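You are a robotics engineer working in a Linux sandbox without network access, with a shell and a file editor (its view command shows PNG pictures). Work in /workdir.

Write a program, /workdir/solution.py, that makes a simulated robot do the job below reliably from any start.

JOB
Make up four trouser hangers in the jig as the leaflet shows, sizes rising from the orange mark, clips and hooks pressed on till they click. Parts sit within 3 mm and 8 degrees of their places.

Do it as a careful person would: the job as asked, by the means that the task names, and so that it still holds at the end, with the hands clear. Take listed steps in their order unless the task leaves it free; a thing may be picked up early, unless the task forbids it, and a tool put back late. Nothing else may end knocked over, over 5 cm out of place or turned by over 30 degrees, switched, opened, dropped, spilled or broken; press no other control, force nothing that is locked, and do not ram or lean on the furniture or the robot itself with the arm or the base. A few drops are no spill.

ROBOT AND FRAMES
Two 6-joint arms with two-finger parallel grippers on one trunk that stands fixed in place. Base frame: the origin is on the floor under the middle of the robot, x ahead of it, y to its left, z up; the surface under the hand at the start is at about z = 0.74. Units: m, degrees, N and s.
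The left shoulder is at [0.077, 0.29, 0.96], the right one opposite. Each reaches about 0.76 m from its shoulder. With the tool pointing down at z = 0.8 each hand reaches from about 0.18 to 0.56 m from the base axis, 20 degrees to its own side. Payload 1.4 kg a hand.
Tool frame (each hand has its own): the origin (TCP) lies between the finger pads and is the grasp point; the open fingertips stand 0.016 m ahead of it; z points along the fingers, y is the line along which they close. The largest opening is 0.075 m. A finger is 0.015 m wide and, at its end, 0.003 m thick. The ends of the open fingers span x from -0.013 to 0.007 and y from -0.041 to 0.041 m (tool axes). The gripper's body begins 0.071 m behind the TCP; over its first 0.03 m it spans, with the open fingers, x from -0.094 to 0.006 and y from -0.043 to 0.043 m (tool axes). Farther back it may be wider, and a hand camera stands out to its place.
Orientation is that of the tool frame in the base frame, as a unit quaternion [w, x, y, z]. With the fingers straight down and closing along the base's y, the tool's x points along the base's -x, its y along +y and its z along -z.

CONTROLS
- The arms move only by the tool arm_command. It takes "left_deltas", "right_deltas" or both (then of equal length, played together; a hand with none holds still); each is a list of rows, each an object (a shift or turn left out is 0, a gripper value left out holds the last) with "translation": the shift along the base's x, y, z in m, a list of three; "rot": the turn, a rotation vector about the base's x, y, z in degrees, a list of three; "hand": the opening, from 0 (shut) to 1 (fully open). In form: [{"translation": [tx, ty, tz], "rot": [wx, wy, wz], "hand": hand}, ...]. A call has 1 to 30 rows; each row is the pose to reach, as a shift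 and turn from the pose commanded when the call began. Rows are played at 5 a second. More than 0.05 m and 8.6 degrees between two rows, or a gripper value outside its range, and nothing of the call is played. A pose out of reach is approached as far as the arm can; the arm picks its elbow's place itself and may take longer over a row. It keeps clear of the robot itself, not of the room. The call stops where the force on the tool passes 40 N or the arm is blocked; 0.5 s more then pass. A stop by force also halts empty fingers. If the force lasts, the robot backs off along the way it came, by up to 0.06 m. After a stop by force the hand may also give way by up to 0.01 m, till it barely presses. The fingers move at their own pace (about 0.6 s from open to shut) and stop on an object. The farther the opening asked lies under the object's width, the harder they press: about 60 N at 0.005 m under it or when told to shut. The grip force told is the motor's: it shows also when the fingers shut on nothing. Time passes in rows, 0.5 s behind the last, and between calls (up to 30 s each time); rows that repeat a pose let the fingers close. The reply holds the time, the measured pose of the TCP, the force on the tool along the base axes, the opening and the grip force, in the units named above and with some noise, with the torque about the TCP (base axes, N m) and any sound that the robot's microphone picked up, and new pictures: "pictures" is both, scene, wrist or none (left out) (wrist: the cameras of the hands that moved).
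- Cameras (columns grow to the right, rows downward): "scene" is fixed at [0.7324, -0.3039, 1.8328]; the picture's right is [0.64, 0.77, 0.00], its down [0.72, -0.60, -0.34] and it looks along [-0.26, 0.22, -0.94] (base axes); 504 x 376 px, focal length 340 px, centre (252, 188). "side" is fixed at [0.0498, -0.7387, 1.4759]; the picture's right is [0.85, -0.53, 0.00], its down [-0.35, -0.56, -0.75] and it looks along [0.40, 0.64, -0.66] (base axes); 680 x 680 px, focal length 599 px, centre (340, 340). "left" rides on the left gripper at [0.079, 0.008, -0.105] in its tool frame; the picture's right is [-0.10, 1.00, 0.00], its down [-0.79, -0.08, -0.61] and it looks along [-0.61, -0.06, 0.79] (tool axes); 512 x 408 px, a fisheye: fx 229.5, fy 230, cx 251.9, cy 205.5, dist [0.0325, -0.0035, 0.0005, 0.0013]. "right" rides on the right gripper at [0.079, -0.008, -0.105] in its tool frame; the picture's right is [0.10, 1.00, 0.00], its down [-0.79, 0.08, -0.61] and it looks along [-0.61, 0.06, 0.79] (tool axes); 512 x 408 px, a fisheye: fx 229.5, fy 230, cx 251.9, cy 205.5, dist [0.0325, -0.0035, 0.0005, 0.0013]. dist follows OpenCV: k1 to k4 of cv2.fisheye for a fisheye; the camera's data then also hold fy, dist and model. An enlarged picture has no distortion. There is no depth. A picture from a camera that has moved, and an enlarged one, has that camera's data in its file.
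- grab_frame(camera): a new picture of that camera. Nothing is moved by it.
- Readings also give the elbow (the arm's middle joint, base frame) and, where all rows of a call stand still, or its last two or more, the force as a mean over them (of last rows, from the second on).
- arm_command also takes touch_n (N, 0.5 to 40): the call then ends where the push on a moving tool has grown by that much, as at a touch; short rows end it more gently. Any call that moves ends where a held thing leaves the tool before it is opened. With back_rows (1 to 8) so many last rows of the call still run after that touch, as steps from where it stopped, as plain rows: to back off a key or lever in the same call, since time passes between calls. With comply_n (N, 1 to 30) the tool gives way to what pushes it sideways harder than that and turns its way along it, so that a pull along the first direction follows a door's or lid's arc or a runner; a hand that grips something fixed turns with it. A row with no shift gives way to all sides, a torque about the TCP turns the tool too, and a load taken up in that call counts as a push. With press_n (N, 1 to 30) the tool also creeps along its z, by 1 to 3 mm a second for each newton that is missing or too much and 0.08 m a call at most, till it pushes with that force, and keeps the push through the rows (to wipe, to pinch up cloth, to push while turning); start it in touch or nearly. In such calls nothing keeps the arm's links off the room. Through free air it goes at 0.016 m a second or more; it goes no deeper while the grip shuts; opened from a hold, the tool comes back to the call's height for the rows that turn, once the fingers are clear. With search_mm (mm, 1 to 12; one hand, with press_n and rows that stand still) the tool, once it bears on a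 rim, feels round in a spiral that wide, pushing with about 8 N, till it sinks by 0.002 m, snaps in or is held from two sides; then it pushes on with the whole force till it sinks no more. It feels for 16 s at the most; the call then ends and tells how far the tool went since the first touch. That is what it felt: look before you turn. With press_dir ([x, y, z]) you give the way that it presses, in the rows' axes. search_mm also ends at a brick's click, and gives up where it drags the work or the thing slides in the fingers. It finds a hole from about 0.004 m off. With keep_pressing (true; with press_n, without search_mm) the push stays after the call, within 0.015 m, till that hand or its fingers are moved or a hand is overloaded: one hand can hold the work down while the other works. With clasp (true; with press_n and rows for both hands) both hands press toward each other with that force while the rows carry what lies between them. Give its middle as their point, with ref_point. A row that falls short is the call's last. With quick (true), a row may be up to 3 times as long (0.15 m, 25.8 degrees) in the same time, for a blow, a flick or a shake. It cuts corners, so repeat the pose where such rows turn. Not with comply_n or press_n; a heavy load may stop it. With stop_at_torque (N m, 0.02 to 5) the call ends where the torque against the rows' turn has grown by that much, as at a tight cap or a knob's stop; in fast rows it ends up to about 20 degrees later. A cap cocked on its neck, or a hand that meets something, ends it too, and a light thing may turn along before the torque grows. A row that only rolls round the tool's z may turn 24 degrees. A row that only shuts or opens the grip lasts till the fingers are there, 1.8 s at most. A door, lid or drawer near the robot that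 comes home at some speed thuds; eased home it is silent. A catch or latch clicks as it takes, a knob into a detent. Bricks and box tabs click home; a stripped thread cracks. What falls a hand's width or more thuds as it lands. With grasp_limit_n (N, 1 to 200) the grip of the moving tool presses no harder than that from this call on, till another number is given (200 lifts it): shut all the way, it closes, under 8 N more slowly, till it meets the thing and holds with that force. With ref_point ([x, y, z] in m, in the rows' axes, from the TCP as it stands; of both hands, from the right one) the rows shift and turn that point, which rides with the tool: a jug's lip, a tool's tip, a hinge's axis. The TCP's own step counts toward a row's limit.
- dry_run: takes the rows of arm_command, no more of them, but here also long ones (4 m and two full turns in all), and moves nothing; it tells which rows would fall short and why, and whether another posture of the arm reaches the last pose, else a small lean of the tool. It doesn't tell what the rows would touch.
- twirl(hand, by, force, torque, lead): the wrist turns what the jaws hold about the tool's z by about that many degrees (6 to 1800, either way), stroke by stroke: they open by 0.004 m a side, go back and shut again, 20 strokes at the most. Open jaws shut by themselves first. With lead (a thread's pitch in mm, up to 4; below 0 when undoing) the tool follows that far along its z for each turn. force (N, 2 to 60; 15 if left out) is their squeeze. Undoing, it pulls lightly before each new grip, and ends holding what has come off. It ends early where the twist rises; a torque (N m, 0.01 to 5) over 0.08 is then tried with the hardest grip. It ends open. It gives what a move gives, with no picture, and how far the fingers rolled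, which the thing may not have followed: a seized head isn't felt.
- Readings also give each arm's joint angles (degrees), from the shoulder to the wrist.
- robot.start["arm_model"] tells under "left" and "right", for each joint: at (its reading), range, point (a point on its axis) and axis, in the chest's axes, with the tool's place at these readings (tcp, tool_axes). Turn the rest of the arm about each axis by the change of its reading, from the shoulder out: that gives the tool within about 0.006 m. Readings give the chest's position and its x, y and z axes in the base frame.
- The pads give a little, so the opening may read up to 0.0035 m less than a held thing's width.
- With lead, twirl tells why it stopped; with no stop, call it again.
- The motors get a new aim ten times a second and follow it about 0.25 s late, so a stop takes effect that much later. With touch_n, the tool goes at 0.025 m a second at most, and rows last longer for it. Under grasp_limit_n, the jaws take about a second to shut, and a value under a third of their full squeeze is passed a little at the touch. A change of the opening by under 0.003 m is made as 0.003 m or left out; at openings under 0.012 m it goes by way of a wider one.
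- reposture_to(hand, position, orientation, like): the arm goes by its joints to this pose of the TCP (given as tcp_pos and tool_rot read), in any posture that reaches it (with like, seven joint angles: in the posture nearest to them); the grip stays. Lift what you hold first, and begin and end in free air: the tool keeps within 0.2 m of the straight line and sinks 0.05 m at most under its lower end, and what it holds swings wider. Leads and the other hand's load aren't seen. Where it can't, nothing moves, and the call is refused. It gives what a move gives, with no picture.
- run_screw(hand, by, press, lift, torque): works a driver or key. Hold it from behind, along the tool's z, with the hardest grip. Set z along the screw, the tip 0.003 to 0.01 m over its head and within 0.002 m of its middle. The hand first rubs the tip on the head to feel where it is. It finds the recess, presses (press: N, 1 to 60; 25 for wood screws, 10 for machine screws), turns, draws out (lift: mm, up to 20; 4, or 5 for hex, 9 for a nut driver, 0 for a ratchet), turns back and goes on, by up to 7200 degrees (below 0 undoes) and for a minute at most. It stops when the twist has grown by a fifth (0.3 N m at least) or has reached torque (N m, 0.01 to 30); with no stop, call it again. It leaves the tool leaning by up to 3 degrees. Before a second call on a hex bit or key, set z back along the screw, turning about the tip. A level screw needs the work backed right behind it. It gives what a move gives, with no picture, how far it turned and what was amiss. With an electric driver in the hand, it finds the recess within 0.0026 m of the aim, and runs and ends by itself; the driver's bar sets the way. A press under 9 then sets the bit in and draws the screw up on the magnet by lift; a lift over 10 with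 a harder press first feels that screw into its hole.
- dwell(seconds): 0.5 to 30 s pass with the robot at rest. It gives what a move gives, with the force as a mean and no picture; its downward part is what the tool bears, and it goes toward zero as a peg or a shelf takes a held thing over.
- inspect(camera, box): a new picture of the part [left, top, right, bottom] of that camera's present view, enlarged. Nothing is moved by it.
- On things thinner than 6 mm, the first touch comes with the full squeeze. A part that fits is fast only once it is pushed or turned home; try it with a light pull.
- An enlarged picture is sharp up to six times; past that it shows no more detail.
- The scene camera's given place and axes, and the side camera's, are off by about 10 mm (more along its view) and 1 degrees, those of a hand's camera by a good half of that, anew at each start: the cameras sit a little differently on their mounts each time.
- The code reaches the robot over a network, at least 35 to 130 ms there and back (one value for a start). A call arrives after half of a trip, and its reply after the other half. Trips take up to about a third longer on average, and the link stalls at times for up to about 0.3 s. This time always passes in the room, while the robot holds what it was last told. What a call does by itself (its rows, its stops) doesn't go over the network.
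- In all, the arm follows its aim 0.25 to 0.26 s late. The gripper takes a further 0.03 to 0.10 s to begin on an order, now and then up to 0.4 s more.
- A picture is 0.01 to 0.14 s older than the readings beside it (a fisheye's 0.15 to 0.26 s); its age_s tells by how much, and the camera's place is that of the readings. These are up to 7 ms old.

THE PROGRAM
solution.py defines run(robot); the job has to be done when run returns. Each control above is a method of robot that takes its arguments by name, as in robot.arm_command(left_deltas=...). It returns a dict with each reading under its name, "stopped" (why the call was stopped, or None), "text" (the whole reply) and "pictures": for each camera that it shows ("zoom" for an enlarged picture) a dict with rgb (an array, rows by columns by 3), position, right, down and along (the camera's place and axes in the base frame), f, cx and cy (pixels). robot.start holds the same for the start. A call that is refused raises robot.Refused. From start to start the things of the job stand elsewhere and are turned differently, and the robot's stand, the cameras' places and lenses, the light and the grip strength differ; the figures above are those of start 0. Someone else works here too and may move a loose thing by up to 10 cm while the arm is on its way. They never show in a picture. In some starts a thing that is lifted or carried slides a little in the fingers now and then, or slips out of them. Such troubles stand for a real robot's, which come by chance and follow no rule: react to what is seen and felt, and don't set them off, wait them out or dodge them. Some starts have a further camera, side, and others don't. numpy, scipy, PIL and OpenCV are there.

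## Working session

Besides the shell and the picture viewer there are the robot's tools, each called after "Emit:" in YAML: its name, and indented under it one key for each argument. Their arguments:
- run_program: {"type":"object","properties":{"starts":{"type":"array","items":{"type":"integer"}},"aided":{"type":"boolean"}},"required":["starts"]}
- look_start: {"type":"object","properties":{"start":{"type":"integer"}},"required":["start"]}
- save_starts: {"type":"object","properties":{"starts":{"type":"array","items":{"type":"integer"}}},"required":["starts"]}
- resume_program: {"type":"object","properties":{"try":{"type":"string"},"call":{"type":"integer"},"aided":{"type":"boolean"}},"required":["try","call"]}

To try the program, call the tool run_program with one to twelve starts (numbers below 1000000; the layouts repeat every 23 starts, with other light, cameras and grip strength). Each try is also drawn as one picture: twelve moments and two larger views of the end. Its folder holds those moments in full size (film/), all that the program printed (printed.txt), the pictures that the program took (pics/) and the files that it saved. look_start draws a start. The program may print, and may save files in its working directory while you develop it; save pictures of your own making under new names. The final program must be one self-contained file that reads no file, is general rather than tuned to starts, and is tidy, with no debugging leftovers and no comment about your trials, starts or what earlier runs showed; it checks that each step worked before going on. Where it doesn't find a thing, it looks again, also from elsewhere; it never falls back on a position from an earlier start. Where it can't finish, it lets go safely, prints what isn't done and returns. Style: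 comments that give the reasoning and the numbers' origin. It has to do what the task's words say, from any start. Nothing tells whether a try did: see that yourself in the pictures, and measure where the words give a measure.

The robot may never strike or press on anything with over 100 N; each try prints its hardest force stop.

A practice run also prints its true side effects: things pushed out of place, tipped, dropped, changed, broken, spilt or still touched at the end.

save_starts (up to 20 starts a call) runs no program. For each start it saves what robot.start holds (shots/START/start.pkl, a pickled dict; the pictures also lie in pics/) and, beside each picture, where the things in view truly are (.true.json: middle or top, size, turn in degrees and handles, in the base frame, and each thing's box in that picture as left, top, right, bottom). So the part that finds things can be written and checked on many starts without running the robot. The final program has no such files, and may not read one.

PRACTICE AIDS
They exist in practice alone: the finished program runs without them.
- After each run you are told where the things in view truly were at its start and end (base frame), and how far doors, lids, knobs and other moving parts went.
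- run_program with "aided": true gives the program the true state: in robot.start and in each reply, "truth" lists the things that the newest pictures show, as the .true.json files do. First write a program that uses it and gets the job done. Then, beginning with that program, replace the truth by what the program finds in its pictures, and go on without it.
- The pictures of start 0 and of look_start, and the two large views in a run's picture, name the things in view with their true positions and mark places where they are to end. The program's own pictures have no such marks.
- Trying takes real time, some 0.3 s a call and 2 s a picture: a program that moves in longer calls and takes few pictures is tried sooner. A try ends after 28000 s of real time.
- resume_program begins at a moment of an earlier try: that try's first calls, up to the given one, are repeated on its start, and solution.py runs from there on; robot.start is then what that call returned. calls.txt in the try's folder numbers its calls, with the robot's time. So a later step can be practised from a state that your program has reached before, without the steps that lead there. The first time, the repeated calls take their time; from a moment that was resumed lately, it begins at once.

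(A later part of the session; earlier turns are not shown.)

```bash
cd /workdir; awk '/=== blue marker/{p=1} p' runs/039_start262/out.txt | cut -c1-170 | head -70; for d in runs/039_*; do echo "$d $(grep -c TROUBLE $d/out.txt) $(tail -1 $d/out.txt)"; done
```

```text
c570 p124 === blue marker
c572 p124 examine blue marker [79 79] [-0.6 -2 0] at [170.5 -327.9 1.1] [-1 0 -0] 1.4
c572 p125 route lay 13.9 R hold[0 0 9] w22 y-6 l20 t0
c574 p125 pre blue marker [68 69] [0.6 0.8 1.5] [-0.3 -1.1 0.2]
c578 p126 closed 0.0196 0.022 [1.2 -0.2 -0.1 -0.1 -0.2 0.2] [-1.4 0.1 -0.4]
c580 p126 held blue marker [78 78] [-1.5 0.3 0.4] [0.3 -0.8 0.1]
c580 p127 step lay 33.8 R hold[0 0 9] w22 y39 l20 t-1
c587 p127 examine blue marker [66 67] [-0.1 -0.2 0.2] at [97.9 -201.2 11.2] [-1 -0 0] -0.1
c587 p128 route lay 13.3 R hold[0 0 9] w22 y40 l0 t0
c589 p128 pre blue marker [67 68] [0.2 -1.6 -0.1] [-1.4 1.5 -0.2]
c593 p129 closed 0.0196 0.022 [0.8 0.5 -0.3 0.1 0.1 -0] [-0.8 -0.2 0.6]
c595 p129 held blue marker [75 76] [-0 0.1 1.3] [-1.4 1.8 0.1]
c595 p130 step None inf None
c599 p130 TROUBLE a blue marker had to be let go anyhow put_aside<advance<fill_seats
c603 p130 candidate blue marker 0.71
c605 p130 examine blue marker [76 77] [0.3 0.5 0.2] at [78.2 -309.6 8.6] [0.1 -0 1] 1.1
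c607 p131 examine blue marker [76 76] [-0.1 -1.2 -0.3] at [78.2 -310.8 8.3] [0 0 1] 1.1
c607 p132 route fit 0.0 R hold[0 0 9] w22 y-90 l14 t0
c609 p132 pre blue marker [74 75] [-0.1 1 0.5] [-0.7 0.1 -0.2]
c609 p133 NOTE flipped blue marker
c609 p133 TROUBLE a blue marker lies otherwise than was thought pick<take_up<advance<fill_seats
c613 p133 examine blue marker [81 81] [-0.3 -0.2 -0.5] at [77.8 -309.9 8.4] [0 0 -1] 1.4
c613 p134 TROUBLE no hand can take a blue marker as it lies take_up<advance<fill_seats
c617 p134 examine blue marker [76 76] [-0.4 1.8 0.1] at [77.4 -308.2 8.4] [0 -0 -1] 1.3
c617 p135 TROUBLE no hand can take a blue marker as it lies take_up<advance<fill_seats
c619 p135 NOTE afresh
c621 p135 NOTE propped 74 74
c621 p135 examine bar [74] [-0.5 0.6 -0.5] at [29.5 0.6 50.5] [0 -0 1] 36.2
c621 p136 bar ok 0.9 [-0 -0.1 -0]
c623 p136 examine blue marker [78 78] [0 -0.3 0] at [77.4 -308.4 8.5] [0 -0 -1] 1.4
c623 p137 TROUBLE no hand can take a blue marker as it lies take_up<advance<fill_seats
c627 p137 examine blue marker [75 81] [-1.7 -1 0.5] at [75.7 -309.4 8.9] [-0.1 -0 -1] 0.8
c627 p138 TROUBLE no hand can take a blue marker as it lies take_up<advance<fill_seats
c631 p138 examine blue marker [82 82] [0.3 2.1 -0.2] at [76 -307.4 8.8] [-0.1 -0 -1] 1.3
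c631 p139 TROUBLE no hand can take a blue marker as it lies take_up<advance<fill_seats
c635 p139 examine blue marker [80 78] [0.1 -1.7 -0.1] at [76.1 -309.1 8.7] [-0 -0 -1] 2.0
c635 p140 TROUBLE no hand can take a blue marker as it lies take_up<advance<fill_seats
c637 p140 NOTE afresh
c639 p140 NOTE propped 73 73
c639 p140 examine bar [73] [-0.3 0.6 -0.4] at [29.7 0.6 50.6] [0 0 1] 36.2
c639 p141 bar ok 0.8 [0.1 -0.1 -0]
c641 p141 examine blue marker [80 79] [1.9 0.3 -0.2] at [78 -308.8 8.4] [-0 0 -1] 1.3
c643 p143 END real 1681 s cpu 156 s
runs/039_start253 2 c1103 p243 END real 2467 s cpu 151 s
runs/039_start254 10 c1325 p275 END real 2974 s cpu 214 s
runs/039_start255 2 c931 p208 END real 2420 s cpu 203 s
runs/039_start258 0 c973 p218 END real 2417 s cpu 181 s
runs/039_start262 8 c643 p143 END real 1681 s cpu 156 s
runs/039_start263 1 c973 p241 END real 2504 s cpu 166 s
runs/039_start266 4 c1048 p292 END real 2416 s cpu 168 s
runs/039_start269 2 c943 p230 END real 2216 s cpu 151 s
runs/039_start272 22 c1239 p286 END real 3173 s cpu 522 s
runs/039_start273 3 c1064 p246 END real 2667 s cpu 188 s
runs/039_start274 3 c965 p235 END real 2239 s cpu 190 s
runs/039_start275 2 c907 p207 END real 2241 s cpu 151 s
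```

```bash
cd /workdir && ls && wc -l src/*.py && cat build.sh
```

```text
build.sh
dev
exp
pics
runs
shots
solution.py
src
src_ctx2
src_ctx4a
src_ctx4b
src_ctx5a
src_ctx6a
src_ctx8a
src_run031
src_run034
src_run035
src_run037
src_run039
start0
view
   255 src/arm.py
   388 src/cell.py
   252 src/fit.py
   211 src/job.py
   156 src/kin.py
   446 src/main.py
    82 src/parts.py
   364 src/plan.py
   174 src/route.py
   328 src/survey.py
  2656 total
#!/bin/bash
cd /workdir; F=$(ls src/{kin,fit,parts,arm,survey,plan,route,cell,job,main}.py 2>/dev/null >/dev/null; for n in kin fit parts arm survey plan route cell job main; do [ -f src/$n.py ] && echo src/$n.py; done)
if [ "$1" = final ]; then cat $F | grep -v '#D$' > solution.py; else cat $F exp/dbg.py $1 > solution.py; fi
python3 -c "import ast;ast.parse(open('solution.py').read())"
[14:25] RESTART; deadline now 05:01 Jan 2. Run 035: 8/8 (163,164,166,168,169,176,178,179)
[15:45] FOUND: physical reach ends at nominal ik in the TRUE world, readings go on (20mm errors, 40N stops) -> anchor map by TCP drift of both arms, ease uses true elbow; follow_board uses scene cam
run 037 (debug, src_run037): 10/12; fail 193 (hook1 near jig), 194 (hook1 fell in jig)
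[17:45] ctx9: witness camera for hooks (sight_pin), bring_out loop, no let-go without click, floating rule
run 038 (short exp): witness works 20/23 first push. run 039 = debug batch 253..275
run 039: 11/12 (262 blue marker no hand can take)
```

```bash
cd /workdir && cat src/route.py
```

```text
# ---------------------------------------------------------------- from where a part lies to where it belongs
class Step:
    """What to do next with a held part, and the cost of all that remains."""

    def __init__(self, cost=np.inf, what=None, grasp=None, place=None):
        self.cost, self.what, self.grasp, self.place = cost, what, grasp, place

    def __lt__(self, other):
        return self.cost < other.cost


def grips_in_air(arm, kind):
    """Grasps from all sides, for a hand that only holds a part while the other takes it anew."""
    for hold in kind.holds:
        for y, _, _ in closings(hold, np.eye(4))[::6 if hold.round else 1]:
            for lean in range(0, 360, 30) if hold.cost < 2 else ():
                z = rot(y * lean * DEG) @ unit(np.cross(y, X if abs(y[0]) < 0.9 else Y))
                grip = pose(np.c_[np.cross(y, z), y, z], hold.centre) @ pose(None, -PINCH)
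                if own_room(kind, grip, hold.width + 0.005) > 0:
                    yield Grasp(arm, hold, None, grip, None, hold.cost)


def free_spots(space, arms, radius):
    """The 40 spots beside the jig that best offer so much room within these arms' reach, and their costs."""
    spots = apply(space.jig, [(x, y, 0) for x in np.arange(-0.16, 0.13, 0.02) for y in np.arange(-0.36, 0.39, 0.02)
                              if x < -0.145 or abs(y) > 0.16])
    spots = spots[spots[:, 0] > 0.27]
    reach = sum(np.maximum(norm((spots - BASE[arm.side])[:, :2], axis=1) - 0.46, 0) for arm in arms)
    costs = 8 * reach + 100 * np.maximum(radius - space.tree.query(spots + 0.03 * UP)[0], 0)
    keep = np.argsort(costs)[:40]
    return spots[keep], costs[keep]


class Route:
    """Plans the grasps that take a part to `goal`: directly, from hand to hand, or by laying it down."""

    def __init__(self, arms, part, goal, space, failed, dice):
        kind, self.start = part.kind, part.centre()
        self.arms, self.kind, self.space, self.places = arms, kind, space, goal @ kind.twins
        self.failed, self.dice = failed, dice
        self.finals = {arm: self.last_grasps(arm, goal) for arm in arms}

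    def last_grasps(self, arm, goal):
        """Grasps with which an arm can fit the part: a varied choice or, at the end of its reach, all there are."""
        for each in (4, None):
            found = grasps(arm, self.kind, goal, self.space, fitting=True, each=each)
            found = best((g for g in found if may_push(arm, g.T, self.kind.entry.push + 5)), 30)
            if len(found) > 7:
                break
        return found

    def surcharge(self, grasp):
        """A grasp costs more for each one like it that has failed."""
        return 2 * sum(f.arm is grasp.arm and f.hold is grasp.hold and norm(f.grip - grasp.grip) < 0.6
                       for f in self.failed)

    def ranked(self, found):
        found = [Grasp(g.arm, g.hold, g.T, g.grip, g.opening, g.cost + self.surcharge(g)) for g in found]
        return sorted(found, key=lambda g: g.cost)

    def directly(self, held, slack=0.0):
        end = held.hold.fitting and setting(self.kind, held, self.places, self.space, slack)
        return Step(end.cost, 'fit', end) if end else Step()

    def by_hand(self, held, again=False, slack=0.0, limit=np.inf):
        other, = (arm for arm in self.arms if arm is not held.arm)
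        if self.kind in MARKERS or not self.finals[held.arm if again else other]:
            return Step()
        wanted = self.ranked(self.finals[other])
        if again:
            wanted = sorted(grips_in_air(other, self.kind), key=lambda g: g.cost + 3 * self.dice.random())
        steps, dice = [Step()], self.dice if len(self.failed) > 1 else None
        for taker in itertools.islice(passes(self.kind, held, wanted, slack), 40 if again else 10):
            if 2.5 * (1 + again) + taker.cost > min(limit, min(steps).cost) or len(steps) > 3:
                break
            rest = self.by_hand(taker).cost if again else 0
            if rest < np.inf:
                place, cost = station(self.kind, held, taker, self.space, self.start, dice)
                cost += 2 + taker.cost + 8 * max(screened(self.kind, held, taker) - 0.1, 0) + rest
                steps += [Step(cost, 'pass', taker, place)] * (place is not None)
        return min(steps)

    def resting_places(self):
        """Poses in which the part could be let go on a free spot of the board, and their costs."""
        spots, spot_costs = free_spots(self.space, self.arms, 0.06)
        places, costs = [], []
        for R, cost in self.kind.releases:
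            for yaw in range(0, 360, 20):
                T = pose(rz(yaw * DEG) @ R) @ pose(None, -self.kind.centre)
                lift = 0.0005 - apply(T, self.kind.shape.corners)[:, 2].min()
                places += [shifted(T, spot + lift * UP) for spot in spots]
                costs += list(spot_costs + cost)
        return np.array(places), np.array(costs)

    def layings(self, held):
        """Ways to lay a held part down on a free spot, the easiest first."""
        places, costs = self.resting_places()
        costs = costs + awkwardness(held.arm, places @ held.grip) + self.dice.random(len(costs))
        arm, opening, space = held.arm, held.hold.width + 0.012, self.space
        order = [k for k in np.argsort(costs)[:600] if np.isfinite(costs[k])]
        # Where the hand itself would touch the board first, the part has to fall the last few millimetres.
        for fall, k in itertools.product((0.001, 0.004, 0.009, 0.016), order):
            tool, points = shifted(places[k] @ held.grip, fall * UP), apply(places[k], self.kind.coarse)
            if ((hand_points(tool, opening)[:, 2] - HAND_ROOM > BOARD_TOP).all()
                    and distances(space.tree, points, 0.01).min() > 0.007
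                    and np.allclose(ground(space.jig, points), BOARD_TOP) and space.room(tool, opening) > 0
                    and berth(arm.side, arm.posture(tool), opening) > 0.012 and space.arm_room(arm, tool) > 0.005):
                grasp = Grasp(arm, held.hold, tool, held.grip, opening, 0)
                yield Step(8 + costs[k] + 200 * fall, 'lay', grasp, places[k])

    def by_table(self, held):
        """Lay the part down so that, if possible, the next grasp leads to the goal."""
        steps = [Step()]
        for step in itertools.islice(self.layings(held), 8):
            onward = self.first_grasp(come_to_rest(self.kind, step.place, self.space.jig), may_lay=False).cost
            steps.append(Step(step.cost + min(onward, 20), 'lay', step.grasp, step.place))
            if onward < 1.5 * len(steps):
                break
        return min(steps)

    def next_step(self, held):
        """The part is in the hand, a little off what was planned: allow for that."""
        step = self.directly(held, 0.0015)
        step.cost += self.surcharge(held)
        for again, worth in ((False, 5), (True, 9)):
            if step.cost > worth:
                step = min(step, self.by_hand(held, again, 0.002, step.cost))
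        return step if step.cost < 14 else min(step, self.by_table(held))

    def first_grasp(self, T, may_lay=True, must_lay=False):
        """How to take up the part from the pose T."""
        def at_goal(grips):
            return awkwardness(arm, self.places[:, None] @ grips, entry=kind.entry).min(0)

        kind, space, steps = self.kind, self.space, [Step()]
        for arm in self.arms if not must_lay else ():
            found = grasps(arm, kind, T, space, fitting=True, each=None, onward=at_goal)
            for grasp in self.ranked(best(found, 40)):
                if grasp.cost < min(steps).cost:
                    steps.append(Step(grasp.cost + self.directly(grasp).cost, 'fit', grasp))
        if min(steps).cost < 3.5:
            return min(steps)
        each = 4 if kind in MARKERS else 2
        picks = self.ranked(g for arm in self.arms for g in best(grasps(arm, kind, T, space, each=each), 25))
        # Its height is what one picture tells worst, so it may offer the fingertips 2 mm more than it seems to.
        for lying in (T, shifted(T, 0.002 * UP)) if may_lay else ():
            picks = picks or self.ranked(best(last_resorts(self.arms, kind, lying, space, self.dice), 10))
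        for again in (False, True) if not must_lay else ():
            for grasp in picks[:8] if again else picks:
                left = min(steps).cost - grasp.cost
                if left > (7 if again else 3):
                    steps.append(Step(grasp.cost + self.by_hand(grasp, again, limit=left).cost, 'pass', grasp))
        if may_lay and min(steps).cost == np.inf:
            steps += [Step(grasp.cost + next(self.layings(grasp), Step()).cost, 'lay', grasp) for grasp in picks[:12]]
        return min(steps)


def come_to_rest(kind, T, jig):
    """Where a part will be after it is let go at T, just above the board."""
    part = Part(kind, T)
    if kind in MARKERS and T[2, 2] > 0.7:
        part.T = turned(T, rot(unit(np.cross(T[:3, 2], UP)) * math.acos(min(T[2, 2], 1))), part.centre())
    part.let_rest(jig)
    return part.T


for each in BARS, CLIPS, HOOKS:
    each.releases = [(rot(np.cross(R[:, 2], UP) * tilt * DEG) @ R, cost + abs(tilt) / 10) for tilt in (0, -15, 15)
                     for R, cost in [(ON_FACE, 0), (ON_BACK, 0)] + [(ON_SIDE, 1), (ON_SIDE.T, 1)] * (each is CLIPS)]
# A marker that is let go within 54 degrees of upright (11 mm radius, middle 8 mm up) rocks on to its end.
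for each in MARKERS:
    each.releases = [(ry(tilt * DEG) @ rz(spin * DEG), cost) for tilt, cost in ((0, 0), (15, 0.3), (30, 0.8), (90, 4))
                     for spin in range(0, 360 if tilt else 1, 30)]
```

```bash
cd /workdir && cat src/main.py
```

```text
# ---------------------------------------------------------------- the job
class Entry:
    """How a kind of part goes into its seat.

    At `mouth` mm above the seat it would strike a rim if it were off, and at `drop` mm the hand stops lowering it.
    `doubt` is how far off the aim may be and `catch` how much the fit forgives: across and along the bar (mm),
    and about the upright (degrees). It may go in turned by `askew` degrees about the jig's axes.
    The hand that brings it has to be able to `push` with so many newtons, and aims anew after so many `tries`.
    """

    def __init__(self, mouth, drop, doubt, catch, askew, push=5, tries=6, clicks=False):
        self.mouth, self.drop, self.askew, self.push = mouth / 1000, drop / 1000, np.array(askew) * DEG, push
        self.hover, self.tries, self.clicks = self.mouth - self.drop + 0.012, tries, clicks
        self.doubt, self.catch = (np.array(v) * [0.001, 0.001, DEG] for v in (doubt, catch))


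BARS.entry = Entry(12, 0, (1.2, 1.5, 1.2), (2, 2, 1), (1, 4, 0))
# The fingers would stand on the bar's bumps, so a clip slides the last 10 mm by itself.
CLIPS.entry = Entry(41, 10, (2.2, 0, 0), (1.8, 9, 9), (5, 2.5, 1.5), clicks=True)
HOOKS.entry = Entry(14, 1.5, (1.3, 1.6, 0), (1.1, 1.1, 90), (2.5, 2.5, 4.5), push=40, tries=18, clicks=True)
for each in MARKERS:
    each.entry = Entry(17, 2.5, (1.3, 1.3, 0), (1, 1, 90), (3, 3, 0))


class Seat:
    """A place in the jig (mm in its frame), and the part that has been fitted there."""

    def __init__(self, name, kind, jig, place, bar=None):
        self.name, self.kind, self.bar, self.part, self.steps, self.unseen = name, kind, bar, None, 0, 0
        self.T = jig @ pose(None, np.array(place) / 1000)

    def offset(self, part):
        """How far a part's middle is from its place (m), and how it is turned."""
        T = nearest(self.T @ self.kind.twins, part.T)
        turn = pose_error(part.T, T)[3:] * [1, 1, self.kind not in MARKERS]
        return norm(part.centre() - apply(T, self.kind.centre)), turn

    def holds(self, part):
        """The job allows 3 mm and 8 degrees; the pictures add up to 2 mm, and an unpressed clip stands 1 mm high."""
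        distance, turn = self.offset(part)
        # The slots let a bar turn by 0.2 degrees and shift by 1 mm; an end that is out tilts it by 2.6 degrees.
        if self.kind is BARS and (distance > 0.0035 or abs(turn[2]) > 0.8 * DEG or abs(turn[0]) > 1.3 * DEG):
            return False
        return distance < 0.005 and norm(turn) < 7 * DEG


def seats_of(jig):
    """All seats in the leaflet's order. Within a step the far hanger comes first, as the hands lean toward the robot.

    The orange mark is at the jig's near edge; the sizes are yellow 2Y, green 4Y, blue 6Y and red 8Y.
    """
    slots = {4: 90, 3: 30, 2: -30, 1: -90}
    bars = {n: Seat(f'bar {n}', BARS, jig, (x, 0, 40)) for n, x in slots.items()}
    clips = [Seat(f'{side} clip {n}', CLIPS, jig, (x, y, 17.5), bars[n])
             for side, y in (('left', 75), ('right', -75)) for n, x in slots.items()]
    markers = [Seat(MARKERS[n - 1].name, MARKERS[n - 1], jig, (x, 0, 61), bars[n]) for n, x in slots.items()]
    hooks = [Seat(f'hook {n}', HOOKS, jig, (x, 0, 64), bars[n]) for n, x in slots.items()]
    return [*bars.values(), *clips, *markers, *hooks]


class Job(Handler):
    def __init__(self, robot):
        super().__init__(robot)
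        self.seats = []

    def loose(self):
        return [p for p in self.parts if all(p is not seat.part for seat in self.seats)]

    def next_seat(self, kind):
        return min((seat for seat in self.seats if seat.kind is kind), key=lambda seat: bool(seat.part))

    def marker_under(self, seat):
        return next(s for s in self.seats if s.bar is seat.bar and s.kind in MARKERS)

    def route(self, part, seat):
        goal = shifted(seat.T, part.kind.entry.drop * UP)
        return Route(self.arms, part, goal, self.space(part), self.failed, self.dice)

    def pick_cost(self, part, space):
        return min((g.cost for arm in self.arms for g in best(grasps(arm, part.kind, part.T, space), 4)), default=20)

    def choose(self, seat):
        """The loose part for a seat: one that lies in its way, else the easiest."""
        def cost(part):
            return self.pick_cost(part, self.space(part)) + 2 * part.troubles - 100 * (seat.offset(part)[0] < 0.03)

        for _ in range(3):
            choice = [p for p in self.loose() if p.kind is seat.kind]
            if choice:
                return min(choice, key=cost)
            self.search()
        raise DeadEnd(f'no {seat.kind.name} is to be found')

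    def take_up(self, part, seat, must_lay=False):
        """Look at a part and pick it up so that it can go on to its seat, unless it is there after all."""
        part.troubles += 1
        if not self.examine(part):
            raise Lost(part, 'is not where it was')
        if seat.holds(part) and not part.kind.entry.clicks:
            seat.part, part.T = part, seat.T
            return
        step = self.route(part, seat).first_grasp(part.T, must_lay=must_lay)
        if not step.what:
            raise (DeadEnd if part.troubles > 7 else Trouble)(f'no hand can take a {part.kind.name} as it lies')
        say('route', step.what, round(step.cost, 1), desc(step.grasp))  #D
        self.pick(part, step.grasp)
        part.troubles -= 1

    def may_get_shut_in(self, part):
        """Whether a part in, behind or beside the jig would be out of reach, or hard to take, when its turn comes."""
        own = [seat for seat in self.seats if seat.kind is part.kind]
        if any(seat.bar and seat.bar.part and seat.offset(part)[0] < 0.03 for seat in own):
            return False
        later = [Part(seat.kind, seat.T) for seat in self.seats[:self.seats.index(own[-1])]]
        cost = self.pick_cost(part, Space(self.jig, later, part))
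        if cost == 20 and abs(apply(inv(self.jig), part.centre())[1]) < 0.2:
            return True
        now = [seat.part for seat in self.seats if seat.part]
        return cost > 4 and self.pick_cost(part, Space(self.jig, now, part)) < cost - 1.5

    def bring_out(self):
        """Move such parts to a free spot. One that is lost and found again elsewhere is judged anew."""
        for _ in range(30):
            part = next((p for p in self.loose() if not p.vetted), None)
            if not part or self.holder():
                return
            part.vetted = True
            for _ in range(3 * self.may_get_shut_in(part)):
                say('=== bring out', part.kind.name)  #D
                try:
                    if not self.holder():
                        self.take_up(part, self.next_seat(part.kind), must_lay=True)
                    if self.holder():
                        self.put_aside(self.holder())
                    break
                except Trouble as trouble:
                    self.cope(trouble)
                    if part not in self.parts:
                        break

    def put_aside(self, arm):
        part = arm.load
        step = self.route(part, self.next_seat(part.kind)).by_table(arm.held)
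        if not step.what:
            self.set_down_unseen(arm)
            raise Lost(part, 'had to be let go anyhow')
        self.lay_down(arm, step)

    def holder(self):
        return next((arm for arm in self.arms if arm.load), None)

    def cope(self, trouble):
        for _ in range(3):
            say('TROUBLE', trouble, tag=2)  #D
            try:
                return self.recover(trouble)
            except Trouble as more:
                trouble = more

    def fill_seats(self):
        """Take step after step, each from what is seen and felt then, until every seat has its part."""
        last, setbacks = None, 0
        while seat := next((s for s in self.seats if not s.part), None):
            self.bring_out()
            if seat.part:
                continue
            if seat is not last:
                say('===', seat.name)  #D
                self.failed.clear()
            last = seat
            seat.steps += 1
            if seat.steps > 40:
                raise DeadEnd(f'the {seat.name} could not be fitted')
            try:
                self.advance(seat, setbacks > 3)
                setbacks = 0
            except Trouble as trouble:
                self.cope(trouble)
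                setbacks += 1

    def advance(self, seat, afresh):
        """One step. After setbacks in a row something is not as thought, so the part and its bar are seen `afresh`."""
        dump(self, seat)  #D
        arm = self.holder()
        if afresh and (arm or seat.bar):
            say('NOTE afresh')  #D
            if arm:
                self.put_aside(arm)
            if seat.bar:
                self.check_bar(seat.bar)
        elif not arm:
            self.take_up(self.choose(seat), seat)
        elif arm.load.kind is not seat.kind:
            self.put_aside(arm)
        else:
            step = self.route(arm.load, seat).next_step(arm.held)
            say('step', step.what, round(step.cost, 1), step.what and desc(step.grasp))  #D
            if step.what == 'fit':
                self.fit(arm, seat, step.grasp)
            elif step.what == 'pass':
                self.hand_over(arm, step)
            elif step.what == 'lay':
                self.lay_down(arm, step)
            else:
                self.put_aside(arm)

    def follow_board(self):
        """The board lies loose on the table. Tells whether it has slid, and moves the map with it.

        The scene camera decides, as it shares none of the arms' errors.
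        """
        top, fixture = self.overview(self.scene_pictures(), self.jig, (0.22, 0.47), 0.001), Thing(JIG, self.jig)
        for wider in (6, 1):
            fixture.cov = spread((2 * wider, 2 * wider, 0.1), (0.02, 0.02, 0.5 * wider))
            quality = Fit(fixture).observe(top, fixture, need=0.15, most=700)
        say('NOTE jig again', round(quality, 2), pose_error(fixture.T, self.jig) * U); shot(top, [fixture], 'again')  #D
        move = levelled(fixture.T, BOARD_TOP) @ inv(self.jig)
        corners = apply(self.jig, JIG_CORNERS)
        if quality < 0.2 or norm(apply(move, corners) - corners, axis=1).max() < 0.002:
            return False
        self.jig = move @ self.jig
        for each in self.parts + self.seats:
            each.T = move @ each.T
        return True

    def aim(self, arm, seat, place):
        """The tool pose that puts the held part in its seat, turned as `place` is, from pictures taken just above."""
        part = self.carried(arm)
        sighting = self.sight_jig(arm, surprise=14) or self.sight_jig(arm, surprise=14)
        if not sighting and self.follow_board():
            raise Trouble('the board has slid')
        # With the board in its place, it is the arm that is farther off than usual.
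        sighting = sighting or self.sight_jig(arm, surprise=30)
        # What the calibration leaves over, in this posture, is made up for by moving the goal.
        here = arm.camera() @ inv(sighting.T) if sighting else np.eye(4)
        self.check_grip(arm, 1, 0.7 if part.kind is BARS else 1.5)
        mouth = apply(seat.T, part.kind.entry.mouth * UP)
        if seat.bar:
            # The marker hides the neck from a hook, but sits on it within 0.4 mm.
            under = self.marker_under(seat) if part.kind is HOOKS else seat.bar
            target = Part(under.kind, here @ under.T)
            target.doubt((0.6, 0.9, 0.4), (0.1, 0.5, 0.15))
            reach = 0.035 if under.kind is BARS else 0.015
            view = arm.look(mouth + [[0, -reach, -0.015], [0, reach, -0.015], [0, 0, 0.005]], 0.012)
            view.screens += self.screens(arm, under.part)
            if not refit(view, target):
                under.part = None if sighting else under.part
                raise Trouble(f'the {under.name} is not seen in its seat')
            here = nearest([target.T, target.flipped()], under.T) @ inv(under.T)
        T = pose(place[:3, :3], seat.T[:3, 3] + apply(here, mouth) - mouth) @ arm.held.grip
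        if norm(pose_error(T, arm.tool())[3:]) > 3.5 * DEG:
            raise Trouble(f'a {part.kind.name} has turned in the fingers')
        return T

    def sight_pin(self, arm, seat):
        """Where a held hook has to go for its pin to meet the hole; None unless both hand cameras see that.

        Each tells the way from the pin to the marker only across its own line of sight, but free of the arms' errors.
        """
        hook, marker = self.carried(arm), self.marker_under(seat).part
        tip, weights, ways = hook.T[:3, 3], np.zeros((3, 3)), np.zeros(3)
        for each in self.arms:
            view = each.look(apply(seat.T, [(0, 0, 0), (0, 0, 0.042)]), 0.016)
            own, moves = view.screens, [np.zeros(3)]
            for part, degrees in ((marker, 0.4), (hook, 1.5)):
                seen = Part(part.kind, shifted(part.T, moves[-1]))
                seen.doubt(2, degrees, pivot=tip)
                view.screens = own + self.screens(each, part)
                seen.match(view)
                say('pin', each.side[0], part.kind.name, round(100 * seen.score), (apply(seen.T @ inv(part.T), tip) - tip) * 1000, pose_error(seen.T, part.T)[3:] / DEG); shot(view, [seen], 'pin')  #D
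                if seen.score < 0.35:
                    return None
                moves.append(apply(seen.T @ inv(part.T), tip) - tip)
            ray = unit(tip - view.T[:3, 3])
            across = np.eye(3) - np.outer(ray, ray)
            weights, ways = weights + across, ways + across @ (moves[1] - moves[2])
        way = np.linalg.solve(weights, ways)
        say('way', way * 1000)  #D
        return seat.T[:3, 3] + way if norm(way) < 0.007 else None

    def thread(self, arm, seat, T):
        """Lower the held part toward the tool pose T. If it meets a rim, lift it and try the likeliest spot left."""
        entry, goal = arm.load.kind.entry, T @ inv(arm.held.grip)
        spots = np.vstack([np.zeros(3), self.dice.normal(size=(400, 3)) * 1.3])
        # Large errors of aim are less rare than a bell curve has them.
        chances = (1 + (spots ** 2) @ (entry.doubt > 0) / 3) ** -2.5
        spots *= entry.doubt
        watched = (seat.kind is HOOKS and seat.unseen < 2
                   and self.look_across(arm, apply(seat.T, [(0, 0, 0.017), (0, 0, 0.022)])))

        def off():
            return pose_error(self.carried(arm).T, goal)

        for attempt in range(entry.tries):
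            x, y, yaw = spots[np.argmax(chances)]
            aimed = nudged(goal, np.array([x, y, 0, 0, 0, yaw])) @ arm.held.grip
            above = shifted(aimed, (entry.mouth + 0.004) * UP)
            arm.line(above)
            arm.settle(above, entry.catch[0] / 2, 5)
            arm.line(shifted(aimed, entry.mouth * UP))
            if norm(off()[:2] - [x, y]) > 0.0045:
                raise Trouble(f'a {arm.load.kind.name} is kept off its seat')
            if watched:
                place = self.sight_pin(arm, seat)
                if place is None:
                    seat.unseen += 1
                    arm.line(shifted(above, 0.008 * UP))
                    raise Trouble('a pin is not seen over its hole')
                goal = pose(goal[:3, :3], place)
                # The tapered pin forgives 1.2 mm. Friction keeps the hand from hitting that every time.
                if norm(off()[:2] - [x, y]) > 0.001 and attempt % 3 < 2:
                    say('skip', np.array([x, y]) * 1000, off()[:3] * 1000)  #D
                    continue
                aimed = nudged(goal, np.array([x, y, 0, 0, 0, yaw])) @ arm.held.grip
            tried, free = off()[[0, 1, 5]], arm.get('wrist_force')[2]
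            # Two steps: in a stiff posture 8 mm would push so hard on a rim that the part turns in the fingers.
            for _ in range(2):
                if arm.get('wrist_force')[2] < free + 4 or off()[2] < entry.mouth - 0.0025:
                    arm.line(shifted(arm.tool(), -0.004 * UP))
            say('hop', np.array([x * 1000, y * 1000, yaw / DEG]), tried * [1000, 1000, 57], round(1000 * (off()[2] - entry.mouth), 1), arm.get('wrist_force'))  #D
            # On a rim the arm's give lets the reading sink by 2 mm, with some 5 N.
            if off()[2] > entry.mouth - 0.0045 and arm.load.kind in MARKERS and attempt % 2:
                arm.line(shifted(aimed, (entry.mouth - 0.001) * UP))
                arm.feel()
                say('felt', off() * U, arm.get('wrist_force'))  #D
            if off()[2] < entry.mouth - 0.0045:
                arm.reach(shifted(aimed, entry.drop * UP))
                say('down', off() * U, arm.get('wrist_force'))  #D
                if off()[2] < entry.drop + 0.004:
                    return
            # If the rim came early, the part hangs lower than was seen.
            early = np.clip(off()[2] - entry.mouth + 0.0006, 0, 0.003)
            goal = shifted(goal, early * UP)
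            arm.line(shifted(above, (0.003 + early) * UP))
            if arm.load.kind is HOOKS:
                self.check_grip(arm, 0.4, 2)
            chances *= 1 - 0.97 * np.exp(-0.5 * (((spots - tried) / entry.catch) ** 2).sum(1) ** 2)
        raise Trouble(f'a {arm.load.kind.name} does not go in')

    def fit(self, arm, seat, grasp):
        part, entry, clicks = arm.load, seat.kind.entry, self.link.clicks
        self.failed.append(grasp)
        self.travel(arm, arm.joints_for(shifted(grasp.T, entry.hover * UP)))
        self.thread(arm, seat, self.aim(arm, seat, grasp.T @ inv(grasp.grip)))
        if part.kind is HOOKS:
            for _ in range(2):
                if self.link.clicks != clicks or not arm.press(apply(inv(arm.held.grip), (0, 0, 0.018))):
                    break
            if self.link.clicks == clicks:
                # Let go now, it might fall between the bars, where no hand gets at it.
                arm.line(shifted(arm.tool(), entry.hover * UP))
                raise Trouble(f'the {seat.name} has not clicked')
        self.let_go(arm, grasp.opening)
        part.T = nearest(seat.T @ part.kind.twins, part.T)
        for attempt in range(4 if part.kind is CLIPS else 1):
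            if self.link.clicks == clicks:
                self.check_seat(arm, seat, part)
                if part.kind is CLIPS:
                    arm = self.press_clip(arm, seat, attempt)
        if entry.clicks and self.link.clicks <= clicks:
            raise Trouble(f'the {seat.name} has not clicked')
        seat.part, part.T = part, seat.T

    def check_seat(self, arm, seat, part):
        part.doubt((1.2, 1.5, 1.5), (0.7, 1, 0.5) if part.kind is BARS else (2, 2, 4))
        if not (self.watch(arm, part) and seat.holds(part)) and not self.examine(part):
            raise Lost(part, 'is not in its seat')
        say('seated', round(1000 * seat.offset(part)[0], 1), seat.offset(part)[1] / DEG)  #D
        if not seat.holds(part):
            raise Trouble(f'the {seat.name} is not well seated')

    def press_clip(self, last, seat, attempt):
        """Push a clip home with shut fingertips, which wedge between its two tabs. Tells which arm did it.

        The arm that was there `last` goes first; after that the two take turns.
        """
        tip, others = np.array([0.001, 0, 0.016]), Space(self.jig, [s.part for s in self.seats if s.part])
        tools = pointing_at(apply(seat.T, (0, 0, 0.053)), range(-60, 61, 15), LEANS)
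        tools, options = tools @ pose(None, -tip), []
        for arm in self.arms:
            out_of_turn = 3 * (arm is last) if attempt else 1.5 * (arm is not last)
            costs = (awkwardness(arm, tools, 0) + 0.5 * np.abs(tools[:, 0, 1]) + out_of_turn
                     + 0.3 * norm(tools - arm.tool(), axis=(1, 2)) + attempt * self.dice.random(len(tools)))
            options += [(cost, arm, T) for cost, T in zip(costs, tools) if np.isfinite(cost)]
        for _, arm, T in sorted(options, key=lambda o: o[0]):
            if others.room(T, 0) > 0 and may_push(arm, T, 45):
                break
        else:
            raise Trouble('there is no room to press a clip')
        touching = next(up for up in np.arange(0.015, -0.02, -0.0005)
                        if CLIPS.tree.query(hand_points(inv(seat.T) @ shifted(T, up * UP), 0))[0].min() < 0.0012)
        self.travel(arm, arm.joints_for(shifted(T, (touching + 0.018) * UP)), 0)
        arm.settle(shifted(T, (touching + 0.006) * UP), 0.001)
        arm.line(shifted(T, (touching - 0.001) * UP))
        say('poke', round(touching * 1000, 1), desc(Grasp(arm, CLIPS.holds[0], T, 0, 0, 0)), arm.get('wrist_force'))  #D
        arm.press(tip)
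        with contextlib.suppress(Trouble):
            arm.line(shifted(T, (touching + 0.025) * UP))
        return arm

    def check_bar(self, seat):
        """A bar that is no longer in its slots has to be fitted again. That is not decided on one look."""
        for _ in range(2):
            if self.examine(seat.part) and seat.holds(seat.part):
                say('bar ok', round(1000 * seat.offset(seat.part)[0], 1), seat.offset(seat.part)[1] / DEG)  #D
                seat.part.T = seat.T
                return
            say('NOTE bar off', round(1000 * seat.offset(seat.part)[0], 1), seat.offset(seat.part)[1] / DEG)  #D
        seat.part = None

    def hangers_in_place(self):
        """A last look at each bar. What has clicked is fast on it, and the hook keeps the marker on."""
        for seat in self.seats[:4]:
            with contextlib.suppress(Trouble):
                self.check_bar(seat)
        return all(seat.part for seat in self.seats)

    def make_up(self):
        self.get_ready()
        self.seats = seats_of(self.jig)
        self.fill_seats()
        while not self.hangers_in_place():
            self.fill_seats()

    def leave(self):
        """Lay down what is still held and draw both hands back."""
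        for arm in self.arms * 2:
            try:
                if arm.load:
                    self.put_aside(arm)
                self.stand_by(arm)
            except Trouble as trouble:
                print(f'While drawing the {arm.side} hand back: {trouble}.')


def run(robot):
    job = Job(robot)
    try:
        job.make_up()
        print('Four hangers are made up.')
    except (Trouble, DeadEnd) as trouble:
        missing = ', '.join(seat.name for seat in job.seats if not seat.part) or 'all of the job'
        print(f'Stopped, as {trouble}. Not done: {missing}.')
    job.leave()
    final_look(job)  #D
```

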